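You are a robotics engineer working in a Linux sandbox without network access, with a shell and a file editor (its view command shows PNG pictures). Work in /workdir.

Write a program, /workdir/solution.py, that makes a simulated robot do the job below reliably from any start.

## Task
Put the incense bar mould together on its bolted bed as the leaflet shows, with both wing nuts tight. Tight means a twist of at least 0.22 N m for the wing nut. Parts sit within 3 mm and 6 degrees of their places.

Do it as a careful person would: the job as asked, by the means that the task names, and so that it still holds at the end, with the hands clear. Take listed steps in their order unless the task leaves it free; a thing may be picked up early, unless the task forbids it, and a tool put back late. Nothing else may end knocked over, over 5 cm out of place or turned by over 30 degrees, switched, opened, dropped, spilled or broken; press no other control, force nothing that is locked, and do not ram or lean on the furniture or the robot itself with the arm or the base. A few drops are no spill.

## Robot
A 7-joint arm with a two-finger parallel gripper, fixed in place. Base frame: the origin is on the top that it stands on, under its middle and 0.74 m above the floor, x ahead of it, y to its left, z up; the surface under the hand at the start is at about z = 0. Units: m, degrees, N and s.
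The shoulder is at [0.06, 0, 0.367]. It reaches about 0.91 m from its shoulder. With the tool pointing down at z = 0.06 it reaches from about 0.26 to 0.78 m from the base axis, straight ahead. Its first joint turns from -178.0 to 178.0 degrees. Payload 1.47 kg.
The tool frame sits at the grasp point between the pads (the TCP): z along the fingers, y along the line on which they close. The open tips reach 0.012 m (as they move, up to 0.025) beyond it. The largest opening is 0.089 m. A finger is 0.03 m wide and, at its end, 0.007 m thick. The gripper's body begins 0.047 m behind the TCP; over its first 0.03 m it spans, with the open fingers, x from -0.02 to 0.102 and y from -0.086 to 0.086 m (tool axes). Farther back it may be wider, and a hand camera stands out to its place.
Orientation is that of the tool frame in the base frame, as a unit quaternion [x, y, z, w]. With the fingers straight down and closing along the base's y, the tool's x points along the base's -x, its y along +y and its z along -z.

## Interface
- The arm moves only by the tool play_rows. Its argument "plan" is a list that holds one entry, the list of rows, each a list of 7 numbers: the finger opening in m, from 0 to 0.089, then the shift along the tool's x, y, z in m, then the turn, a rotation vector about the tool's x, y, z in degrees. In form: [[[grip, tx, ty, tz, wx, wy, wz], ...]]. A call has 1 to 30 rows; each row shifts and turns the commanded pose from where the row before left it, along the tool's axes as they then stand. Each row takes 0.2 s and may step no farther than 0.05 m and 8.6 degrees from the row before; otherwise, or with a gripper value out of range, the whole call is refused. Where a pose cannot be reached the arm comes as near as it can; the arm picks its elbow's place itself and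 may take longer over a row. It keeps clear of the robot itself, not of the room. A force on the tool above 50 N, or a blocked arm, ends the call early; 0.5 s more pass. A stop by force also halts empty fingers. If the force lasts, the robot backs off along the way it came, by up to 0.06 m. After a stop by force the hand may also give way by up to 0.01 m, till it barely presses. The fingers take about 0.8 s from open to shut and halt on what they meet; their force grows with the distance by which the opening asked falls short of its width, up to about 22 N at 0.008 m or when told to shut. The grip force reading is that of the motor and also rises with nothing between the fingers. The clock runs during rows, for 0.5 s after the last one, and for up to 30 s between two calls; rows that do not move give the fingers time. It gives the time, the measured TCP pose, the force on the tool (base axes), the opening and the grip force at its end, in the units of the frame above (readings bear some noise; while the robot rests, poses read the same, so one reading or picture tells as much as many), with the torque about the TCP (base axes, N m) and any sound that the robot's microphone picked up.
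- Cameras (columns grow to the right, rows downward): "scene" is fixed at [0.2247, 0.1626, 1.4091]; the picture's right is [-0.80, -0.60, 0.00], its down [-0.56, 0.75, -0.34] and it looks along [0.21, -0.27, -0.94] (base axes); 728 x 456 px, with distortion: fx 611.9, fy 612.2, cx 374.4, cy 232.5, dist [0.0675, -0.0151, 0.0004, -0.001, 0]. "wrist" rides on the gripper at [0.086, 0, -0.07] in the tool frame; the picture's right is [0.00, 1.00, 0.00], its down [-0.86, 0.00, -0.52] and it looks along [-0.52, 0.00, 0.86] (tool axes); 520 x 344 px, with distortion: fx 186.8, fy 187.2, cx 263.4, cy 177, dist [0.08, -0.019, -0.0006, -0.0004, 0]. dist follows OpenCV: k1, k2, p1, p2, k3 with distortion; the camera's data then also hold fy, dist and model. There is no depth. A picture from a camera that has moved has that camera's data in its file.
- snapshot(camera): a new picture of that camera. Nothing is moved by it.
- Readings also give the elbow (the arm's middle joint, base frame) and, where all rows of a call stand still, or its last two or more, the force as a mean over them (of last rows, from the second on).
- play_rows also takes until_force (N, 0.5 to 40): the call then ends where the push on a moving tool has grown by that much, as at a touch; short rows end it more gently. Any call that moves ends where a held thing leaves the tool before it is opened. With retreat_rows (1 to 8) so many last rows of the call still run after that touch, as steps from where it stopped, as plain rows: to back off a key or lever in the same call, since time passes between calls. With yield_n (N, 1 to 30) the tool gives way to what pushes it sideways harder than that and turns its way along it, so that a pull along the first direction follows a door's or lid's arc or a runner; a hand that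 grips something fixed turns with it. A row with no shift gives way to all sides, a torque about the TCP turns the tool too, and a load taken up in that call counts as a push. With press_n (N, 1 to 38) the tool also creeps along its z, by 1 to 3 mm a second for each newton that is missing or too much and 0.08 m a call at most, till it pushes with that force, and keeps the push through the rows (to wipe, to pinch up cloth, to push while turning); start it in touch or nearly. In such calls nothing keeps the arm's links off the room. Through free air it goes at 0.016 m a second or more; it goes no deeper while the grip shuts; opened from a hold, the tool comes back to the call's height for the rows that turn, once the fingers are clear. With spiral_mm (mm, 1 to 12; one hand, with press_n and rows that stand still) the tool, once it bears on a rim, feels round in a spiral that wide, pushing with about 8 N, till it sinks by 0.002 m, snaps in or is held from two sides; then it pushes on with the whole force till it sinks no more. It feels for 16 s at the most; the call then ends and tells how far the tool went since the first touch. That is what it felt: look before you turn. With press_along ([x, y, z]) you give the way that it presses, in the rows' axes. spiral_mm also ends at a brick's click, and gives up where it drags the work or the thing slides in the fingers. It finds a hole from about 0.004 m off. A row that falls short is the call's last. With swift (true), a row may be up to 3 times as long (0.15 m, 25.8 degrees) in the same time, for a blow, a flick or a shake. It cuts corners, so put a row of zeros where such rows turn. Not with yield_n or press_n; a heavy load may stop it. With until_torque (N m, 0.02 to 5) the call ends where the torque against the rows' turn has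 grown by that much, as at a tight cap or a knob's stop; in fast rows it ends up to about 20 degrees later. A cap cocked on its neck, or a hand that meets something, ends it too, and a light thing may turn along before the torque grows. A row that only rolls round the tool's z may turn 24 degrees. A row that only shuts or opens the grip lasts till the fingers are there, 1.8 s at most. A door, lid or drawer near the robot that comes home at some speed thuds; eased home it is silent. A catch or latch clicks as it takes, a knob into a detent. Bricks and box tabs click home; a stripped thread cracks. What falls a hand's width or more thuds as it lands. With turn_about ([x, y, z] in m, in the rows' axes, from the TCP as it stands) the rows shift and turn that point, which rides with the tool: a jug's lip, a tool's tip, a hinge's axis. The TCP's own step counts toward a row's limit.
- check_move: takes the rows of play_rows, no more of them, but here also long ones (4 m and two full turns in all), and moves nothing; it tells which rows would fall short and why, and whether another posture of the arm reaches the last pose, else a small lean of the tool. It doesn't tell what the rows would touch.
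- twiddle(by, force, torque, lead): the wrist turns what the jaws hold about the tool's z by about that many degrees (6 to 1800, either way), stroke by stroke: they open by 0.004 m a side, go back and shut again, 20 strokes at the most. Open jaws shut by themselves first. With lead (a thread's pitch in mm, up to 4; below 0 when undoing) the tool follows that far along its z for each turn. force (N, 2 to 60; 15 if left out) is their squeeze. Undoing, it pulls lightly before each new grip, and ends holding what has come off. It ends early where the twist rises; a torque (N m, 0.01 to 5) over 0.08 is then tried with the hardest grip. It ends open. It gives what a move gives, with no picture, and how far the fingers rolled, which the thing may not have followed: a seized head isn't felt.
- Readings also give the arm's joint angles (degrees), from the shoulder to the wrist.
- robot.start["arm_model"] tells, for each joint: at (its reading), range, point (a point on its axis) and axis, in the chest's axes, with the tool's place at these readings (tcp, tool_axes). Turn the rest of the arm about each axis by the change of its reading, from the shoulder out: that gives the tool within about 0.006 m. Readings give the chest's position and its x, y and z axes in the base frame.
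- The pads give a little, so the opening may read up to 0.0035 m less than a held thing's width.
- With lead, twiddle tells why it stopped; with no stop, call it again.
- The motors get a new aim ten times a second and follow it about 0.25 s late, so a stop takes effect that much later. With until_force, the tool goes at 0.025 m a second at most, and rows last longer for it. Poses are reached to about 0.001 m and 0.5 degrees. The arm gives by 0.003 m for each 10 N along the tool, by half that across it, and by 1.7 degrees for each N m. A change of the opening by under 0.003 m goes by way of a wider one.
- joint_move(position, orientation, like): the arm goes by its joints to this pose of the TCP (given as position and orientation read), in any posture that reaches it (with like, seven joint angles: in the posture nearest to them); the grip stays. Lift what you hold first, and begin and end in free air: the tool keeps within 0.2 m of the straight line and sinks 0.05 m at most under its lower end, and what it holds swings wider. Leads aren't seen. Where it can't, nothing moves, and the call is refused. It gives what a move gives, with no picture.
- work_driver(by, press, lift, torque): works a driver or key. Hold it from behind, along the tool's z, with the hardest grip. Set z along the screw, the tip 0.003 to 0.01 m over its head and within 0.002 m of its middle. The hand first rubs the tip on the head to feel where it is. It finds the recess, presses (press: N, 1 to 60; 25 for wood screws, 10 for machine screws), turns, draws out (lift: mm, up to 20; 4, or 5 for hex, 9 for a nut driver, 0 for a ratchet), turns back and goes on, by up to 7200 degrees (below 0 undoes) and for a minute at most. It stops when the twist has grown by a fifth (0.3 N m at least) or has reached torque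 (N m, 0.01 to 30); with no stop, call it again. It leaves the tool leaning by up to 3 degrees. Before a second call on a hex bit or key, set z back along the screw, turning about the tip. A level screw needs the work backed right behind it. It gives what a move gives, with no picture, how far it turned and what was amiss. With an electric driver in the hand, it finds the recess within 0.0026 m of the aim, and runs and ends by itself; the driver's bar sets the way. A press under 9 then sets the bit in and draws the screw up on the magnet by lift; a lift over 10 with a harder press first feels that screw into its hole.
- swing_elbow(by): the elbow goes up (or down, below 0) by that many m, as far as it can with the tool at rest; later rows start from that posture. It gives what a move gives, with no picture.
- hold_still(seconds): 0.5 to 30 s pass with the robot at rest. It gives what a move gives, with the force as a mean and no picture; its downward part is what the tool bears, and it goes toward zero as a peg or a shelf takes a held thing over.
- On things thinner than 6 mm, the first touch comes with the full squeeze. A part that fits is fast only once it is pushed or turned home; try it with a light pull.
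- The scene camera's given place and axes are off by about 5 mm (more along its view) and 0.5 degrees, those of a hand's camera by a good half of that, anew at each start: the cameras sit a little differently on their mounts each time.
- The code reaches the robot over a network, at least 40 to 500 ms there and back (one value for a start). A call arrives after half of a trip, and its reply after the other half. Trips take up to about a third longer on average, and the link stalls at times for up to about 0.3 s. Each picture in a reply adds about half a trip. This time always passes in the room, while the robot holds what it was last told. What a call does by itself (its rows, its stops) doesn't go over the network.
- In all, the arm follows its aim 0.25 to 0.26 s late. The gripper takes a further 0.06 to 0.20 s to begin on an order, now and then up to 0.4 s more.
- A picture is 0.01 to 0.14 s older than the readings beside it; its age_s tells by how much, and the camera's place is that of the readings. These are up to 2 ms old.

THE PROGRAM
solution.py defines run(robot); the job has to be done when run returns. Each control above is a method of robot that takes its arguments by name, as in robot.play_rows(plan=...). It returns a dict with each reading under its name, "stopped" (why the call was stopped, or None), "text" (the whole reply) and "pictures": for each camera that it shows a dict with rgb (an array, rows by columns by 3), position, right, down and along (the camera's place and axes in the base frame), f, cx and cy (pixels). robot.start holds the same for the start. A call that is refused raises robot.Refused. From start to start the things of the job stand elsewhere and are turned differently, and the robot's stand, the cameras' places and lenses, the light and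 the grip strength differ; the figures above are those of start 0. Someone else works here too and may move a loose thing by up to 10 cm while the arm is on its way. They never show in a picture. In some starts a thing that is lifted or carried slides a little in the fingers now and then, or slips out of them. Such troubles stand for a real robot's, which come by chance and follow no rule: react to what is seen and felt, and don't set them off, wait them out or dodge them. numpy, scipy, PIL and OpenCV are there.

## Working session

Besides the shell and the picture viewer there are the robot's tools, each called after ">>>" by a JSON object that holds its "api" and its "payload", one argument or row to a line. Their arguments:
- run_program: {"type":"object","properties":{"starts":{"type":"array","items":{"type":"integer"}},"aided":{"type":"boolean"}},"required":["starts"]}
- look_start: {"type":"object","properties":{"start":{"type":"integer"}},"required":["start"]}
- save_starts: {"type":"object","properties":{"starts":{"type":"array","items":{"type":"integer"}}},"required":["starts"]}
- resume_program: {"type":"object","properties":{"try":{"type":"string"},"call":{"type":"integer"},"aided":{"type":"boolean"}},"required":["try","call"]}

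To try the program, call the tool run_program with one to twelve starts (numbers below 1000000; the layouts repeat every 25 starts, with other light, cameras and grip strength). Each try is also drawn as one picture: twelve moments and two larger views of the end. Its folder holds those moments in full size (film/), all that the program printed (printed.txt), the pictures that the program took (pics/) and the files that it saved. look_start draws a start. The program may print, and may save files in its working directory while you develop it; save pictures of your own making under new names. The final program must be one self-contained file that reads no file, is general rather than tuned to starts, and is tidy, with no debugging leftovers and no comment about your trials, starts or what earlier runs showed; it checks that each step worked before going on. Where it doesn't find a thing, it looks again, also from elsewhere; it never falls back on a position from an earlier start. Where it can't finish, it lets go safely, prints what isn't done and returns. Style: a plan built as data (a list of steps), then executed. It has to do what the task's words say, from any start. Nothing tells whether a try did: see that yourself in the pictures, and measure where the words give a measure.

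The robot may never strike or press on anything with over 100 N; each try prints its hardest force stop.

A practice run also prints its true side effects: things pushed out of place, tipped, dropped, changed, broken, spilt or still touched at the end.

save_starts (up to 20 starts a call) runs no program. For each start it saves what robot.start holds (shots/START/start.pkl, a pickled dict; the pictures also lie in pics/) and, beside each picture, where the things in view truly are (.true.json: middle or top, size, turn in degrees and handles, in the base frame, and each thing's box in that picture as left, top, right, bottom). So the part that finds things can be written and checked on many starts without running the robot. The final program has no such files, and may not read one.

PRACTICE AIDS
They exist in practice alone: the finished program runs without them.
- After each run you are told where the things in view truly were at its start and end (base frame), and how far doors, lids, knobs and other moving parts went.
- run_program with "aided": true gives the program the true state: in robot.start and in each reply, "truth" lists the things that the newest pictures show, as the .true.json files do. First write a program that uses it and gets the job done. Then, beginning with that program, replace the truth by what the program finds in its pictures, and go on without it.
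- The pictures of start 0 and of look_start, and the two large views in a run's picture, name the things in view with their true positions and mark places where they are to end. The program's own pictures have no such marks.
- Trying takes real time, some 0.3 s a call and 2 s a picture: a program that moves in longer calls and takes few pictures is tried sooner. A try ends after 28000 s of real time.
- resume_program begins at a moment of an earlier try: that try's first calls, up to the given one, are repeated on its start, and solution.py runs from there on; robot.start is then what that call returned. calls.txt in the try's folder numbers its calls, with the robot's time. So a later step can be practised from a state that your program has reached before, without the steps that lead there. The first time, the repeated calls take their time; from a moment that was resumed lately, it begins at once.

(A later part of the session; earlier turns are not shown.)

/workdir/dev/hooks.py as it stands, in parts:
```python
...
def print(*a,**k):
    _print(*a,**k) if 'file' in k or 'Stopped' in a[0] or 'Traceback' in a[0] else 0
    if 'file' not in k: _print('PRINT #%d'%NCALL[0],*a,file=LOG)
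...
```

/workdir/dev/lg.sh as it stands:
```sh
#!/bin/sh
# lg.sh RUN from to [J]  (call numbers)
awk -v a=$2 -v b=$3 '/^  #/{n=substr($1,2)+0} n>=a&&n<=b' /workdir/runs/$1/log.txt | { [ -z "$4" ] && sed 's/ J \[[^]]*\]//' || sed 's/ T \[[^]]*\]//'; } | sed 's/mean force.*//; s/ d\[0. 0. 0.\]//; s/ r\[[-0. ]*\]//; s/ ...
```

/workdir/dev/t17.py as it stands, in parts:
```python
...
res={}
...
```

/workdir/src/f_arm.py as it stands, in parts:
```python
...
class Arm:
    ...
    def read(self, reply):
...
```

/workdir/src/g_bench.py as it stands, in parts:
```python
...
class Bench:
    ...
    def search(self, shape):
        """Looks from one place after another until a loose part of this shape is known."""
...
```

>>> {"api": "run_program", "payload": {
  "starts": [40,3,12],
  "aided": true
}}

```text
start 40: the program ran to its end; ended at 2451 s after 901 calls; force stops 1, the hardest at 50 N; side effects: none; picture: runs/026_start40/film.png
truly, at the start (base frame, m): mould liner middle [0.168, -0.345, 0.017], turned 176.0 degrees; end comb middle [0.354, -0.117, 0.015], turned -79.0 degrees; end comb middle [0.17, -0.142, 0.015], turned -152.0 degrees; mould wall middle [0.689, -0.093, 0.023], turned 177.0 degrees; mould wall middle [0.688, -0.124, 0.023], turned 177.0 degrees; mould wall middle [0.686, -0.155, 0.023], turned 177.0 degrees; mould wall middle [0.684, -0.186, 0.023], turned 177.0 degrees; rammer middle [0.682, -0.224, 0.032], turned 177.0 degrees; rammer middle [0.68, -0.264, 0.032], turned 177.0 degrees; rammer middle [0.678, -0.304, 0.032], turned 177.0 degrees; press bar middle [0.092, -0.201, 0.006], turned -179.0 degrees; wing nut middle [0.442, -0.348, 0.011], turned -36.0 degrees; wing nut middle [0.333, -0.376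, 0.011], turned 76.0 degrees; mould leaflet middle [0.435, -0.534, 0.133], turned 180.0 degrees
truly, at the end (base frame, m): mould liner middle [0.168, -0.345, 0.017], turned 176.0 degrees; end comb middle [0.354, -0.117, 0.015], turned -79.0 degrees; end comb middle [0.17, -0.142, 0.015], turned -152.0 degrees; mould wall middle [0.689, -0.093, 0.023], turned 177.0 degrees; mould wall middle [0.688, -0.124, 0.023], turned 177.0 degrees; mould wall middle [0.686, -0.155, 0.023], turned 177.0 degrees; mould wall middle [0.684, -0.186, 0.023], turned 177.0 degrees; rammer middle [0.682, -0.224, 0.032], turned 177.0 degrees; rammer middle [0.68, -0.264, 0.032], turned 177.0 degrees; rammer middle [0.678, -0.304, 0.032], turned 177.0 degrees; press bar middle [0.092, -0.201, 0.006], turned -179.0 degrees; wing nut middle [0.435, -0.164, 0.099], turned 66.0 degrees; wing nut middle [0.435, -0.276, 0.099], turned 53.0 degrees; mould leaflet middle [0.435, -0.534, 0.133], turned 180.0 degrees; parts rack middle [0.683, -0.198, 0.009], turned 177.0 degrees
truly, parts that move: brown mailer right inner wall turns from 90 (shut) to 0 (open) degrees: -0 at the start, -0 to -0 on the way, -0 at the end; brown mailer right wall top turns from 90 (shut) to 0 (open) degrees: -0 at the start, -0 to -0 on the way, -0 at the end

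start 3: the program ran to its end; ended at 1734 s after 646 calls; force stops 0; side effects: none; picture: runs/026_start3/film.png
truly, at the start (base frame, m): mould liner middle [0.214, -0.429, 0.017], turned -179.0 degrees; end comb middle [0.505, -0.418, 0.015], turned 66.0 degrees; end comb middle [0.457, -0.139, 0.015], turned 179.0 degrees; mould wall middle [0.677, -0.231, 0.023], turned -177.0 degrees; mould wall middle [0.678, -0.262, 0.023], turned -177.0 degrees; mould wall middle [0.68, -0.292, 0.023], turned -177.0 degrees; mould wall middle [0.681, -0.323, 0.023], turned -177.0 degrees; rammer middle [0.594, -0.102, 0.024], turned 144.0 degrees; rammer middle [0.685, -0.401, 0.032], turned -177.0 degrees; rammer middle [0.688, -0.441, 0.032], turned -177.0 degrees; press bar middle [0.116, -0.204, 0.006], turned -151.0 degrees; wing nut middle [0.371, -0.118, 0.011], turned -159.0 degrees
truly, at the end (base frame, m): mould liner middle [0.214, -0.429, 0.017], turned -179.0 degrees; end comb middle [0.505, -0.418, 0.015], turned 66.0 degrees; end comb middle [0.457, -0.139, 0.015], turned 179.0 degrees; mould wall middle [0.677, -0.231, 0.023], turned -177.0 degrees; mould wall middle [0.678, -0.262, 0.023], turned -177.0 degrees; mould wall middle [0.68, -0.292, 0.023], turned -177.0 degrees; mould wall middle [0.681, -0.323, 0.023], turned -177.0 degrees; rammer middle [0.594, -0.102, 0.024], turned 144.0 degrees; rammer middle [0.685, -0.401, 0.032], turned -177.0 degrees; rammer middle [0.688, -0.441, 0.032], turned -177.0 degrees; press bar middle [0.116, -0.204, 0.006], turned -151.0 degrees; wing nut middle [0.435, -0.214, 0.099], turned 60.0 degrees; wing nut middle [0.435, -0.326, 0.099], turned 34.0 degrees; mould leaflet middle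 [0.419, -0.577, 0.133], turned 179.0 degrees; parts rack middle [0.682, -0.335, 0.009], turned -177.0 degrees
truly, parts that move: brown mailer right inner wall turns from 90 (shut) to 0 (open) degrees: -0 at the start, -0 to -0 on the way, -0 at the end; brown mailer right wall top turns from 90 (shut) to 0 (open) degrees: -0 at the start, -0 to -0 on the way, -0 at the end; brown mailer right front ear turns from 90 (shut) to 0 (open) degrees: -0 at the start, -0 to -0 on the way, -0 at the end

start 12: the program ran to its end; ended at 1098 s after 449 calls; force stops 0; side effects: none; picture: runs/026_start12/film.png
truly, at the start (base frame, m): mould liner middle [0.418, -0.178, 0.017], turned -139.0 degrees; end comb middle [0.553, -0.018, 0.015], turned 78.0 degrees; end comb middle [0.359, 0.252, 0.015], turned -151.0 degrees; mould wall middle [0.598, 0.313, 0.023], turned -123.0 degrees; mould wall middle [0.624, 0.296, 0.023], turned -123.0 degrees; mould wall middle [0.65, 0.279, 0.023], turned -123.0 degrees; mould wall middle [0.676, 0.263, 0.023], turned -123.0 degrees; rammer middle [0.708, 0.242, 0.032], turned -123.0 degrees; rammer middle [0.411, 0.179, 0.024], turned 50.0 degrees; rammer middle [0.894, 0.106, 0.024], turned 67.0 degrees; press bar middle [0.262, -0.128, 0.006], turned -113.0 degrees; wing nut middle [0.279, -0.025, 0.011], turned 158.0 degrees; wing nut middle [0.262, 0.086, 0.011], turned -8.0 degrees; mould leaflet middle [0.674, -0.141, 0.133], turned -134.0 degrees
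truly, at the end (base frame, m): mould liner middle [0.418, -0.178, 0.017], turned -139.0 degrees; end comb middle [0.553, -0.018, 0.015], turned 78.0 degrees; end comb middle [0.359, 0.252, 0.015], turned -151.0 degrees; mould wall middle [0.598, 0.313, 0.023], turned -123.0 degrees; mould wall middle [0.624, 0.296, 0.023], turned -123.0 degrees; mould wall middle [0.65, 0.279, 0.023], turned -123.0 degrees; mould wall middle [0.676, 0.263, 0.023], turned -123.0 degrees; rammer middle [0.708, 0.242, 0.032], turned -123.0 degrees; rammer middle [0.411, 0.179, 0.024], turned 50.0 degrees; rammer middle [0.894, 0.106, 0.024], turned 67.0 degrees; press bar middle [0.262, -0.128, 0.006], turned -113.0 degrees; wing nut middle [0.503, 0.042, 0.099], turned 95.0 degrees; wing nut middle [0.424, 0.121, 0.099], turned 108.0 degrees; mould leaflet middle [0.674, -0.141, 0.133], turned -134.0 degrees; parts rack middle [0.686, 0.256, 0.009], turned -123.0 degrees
```

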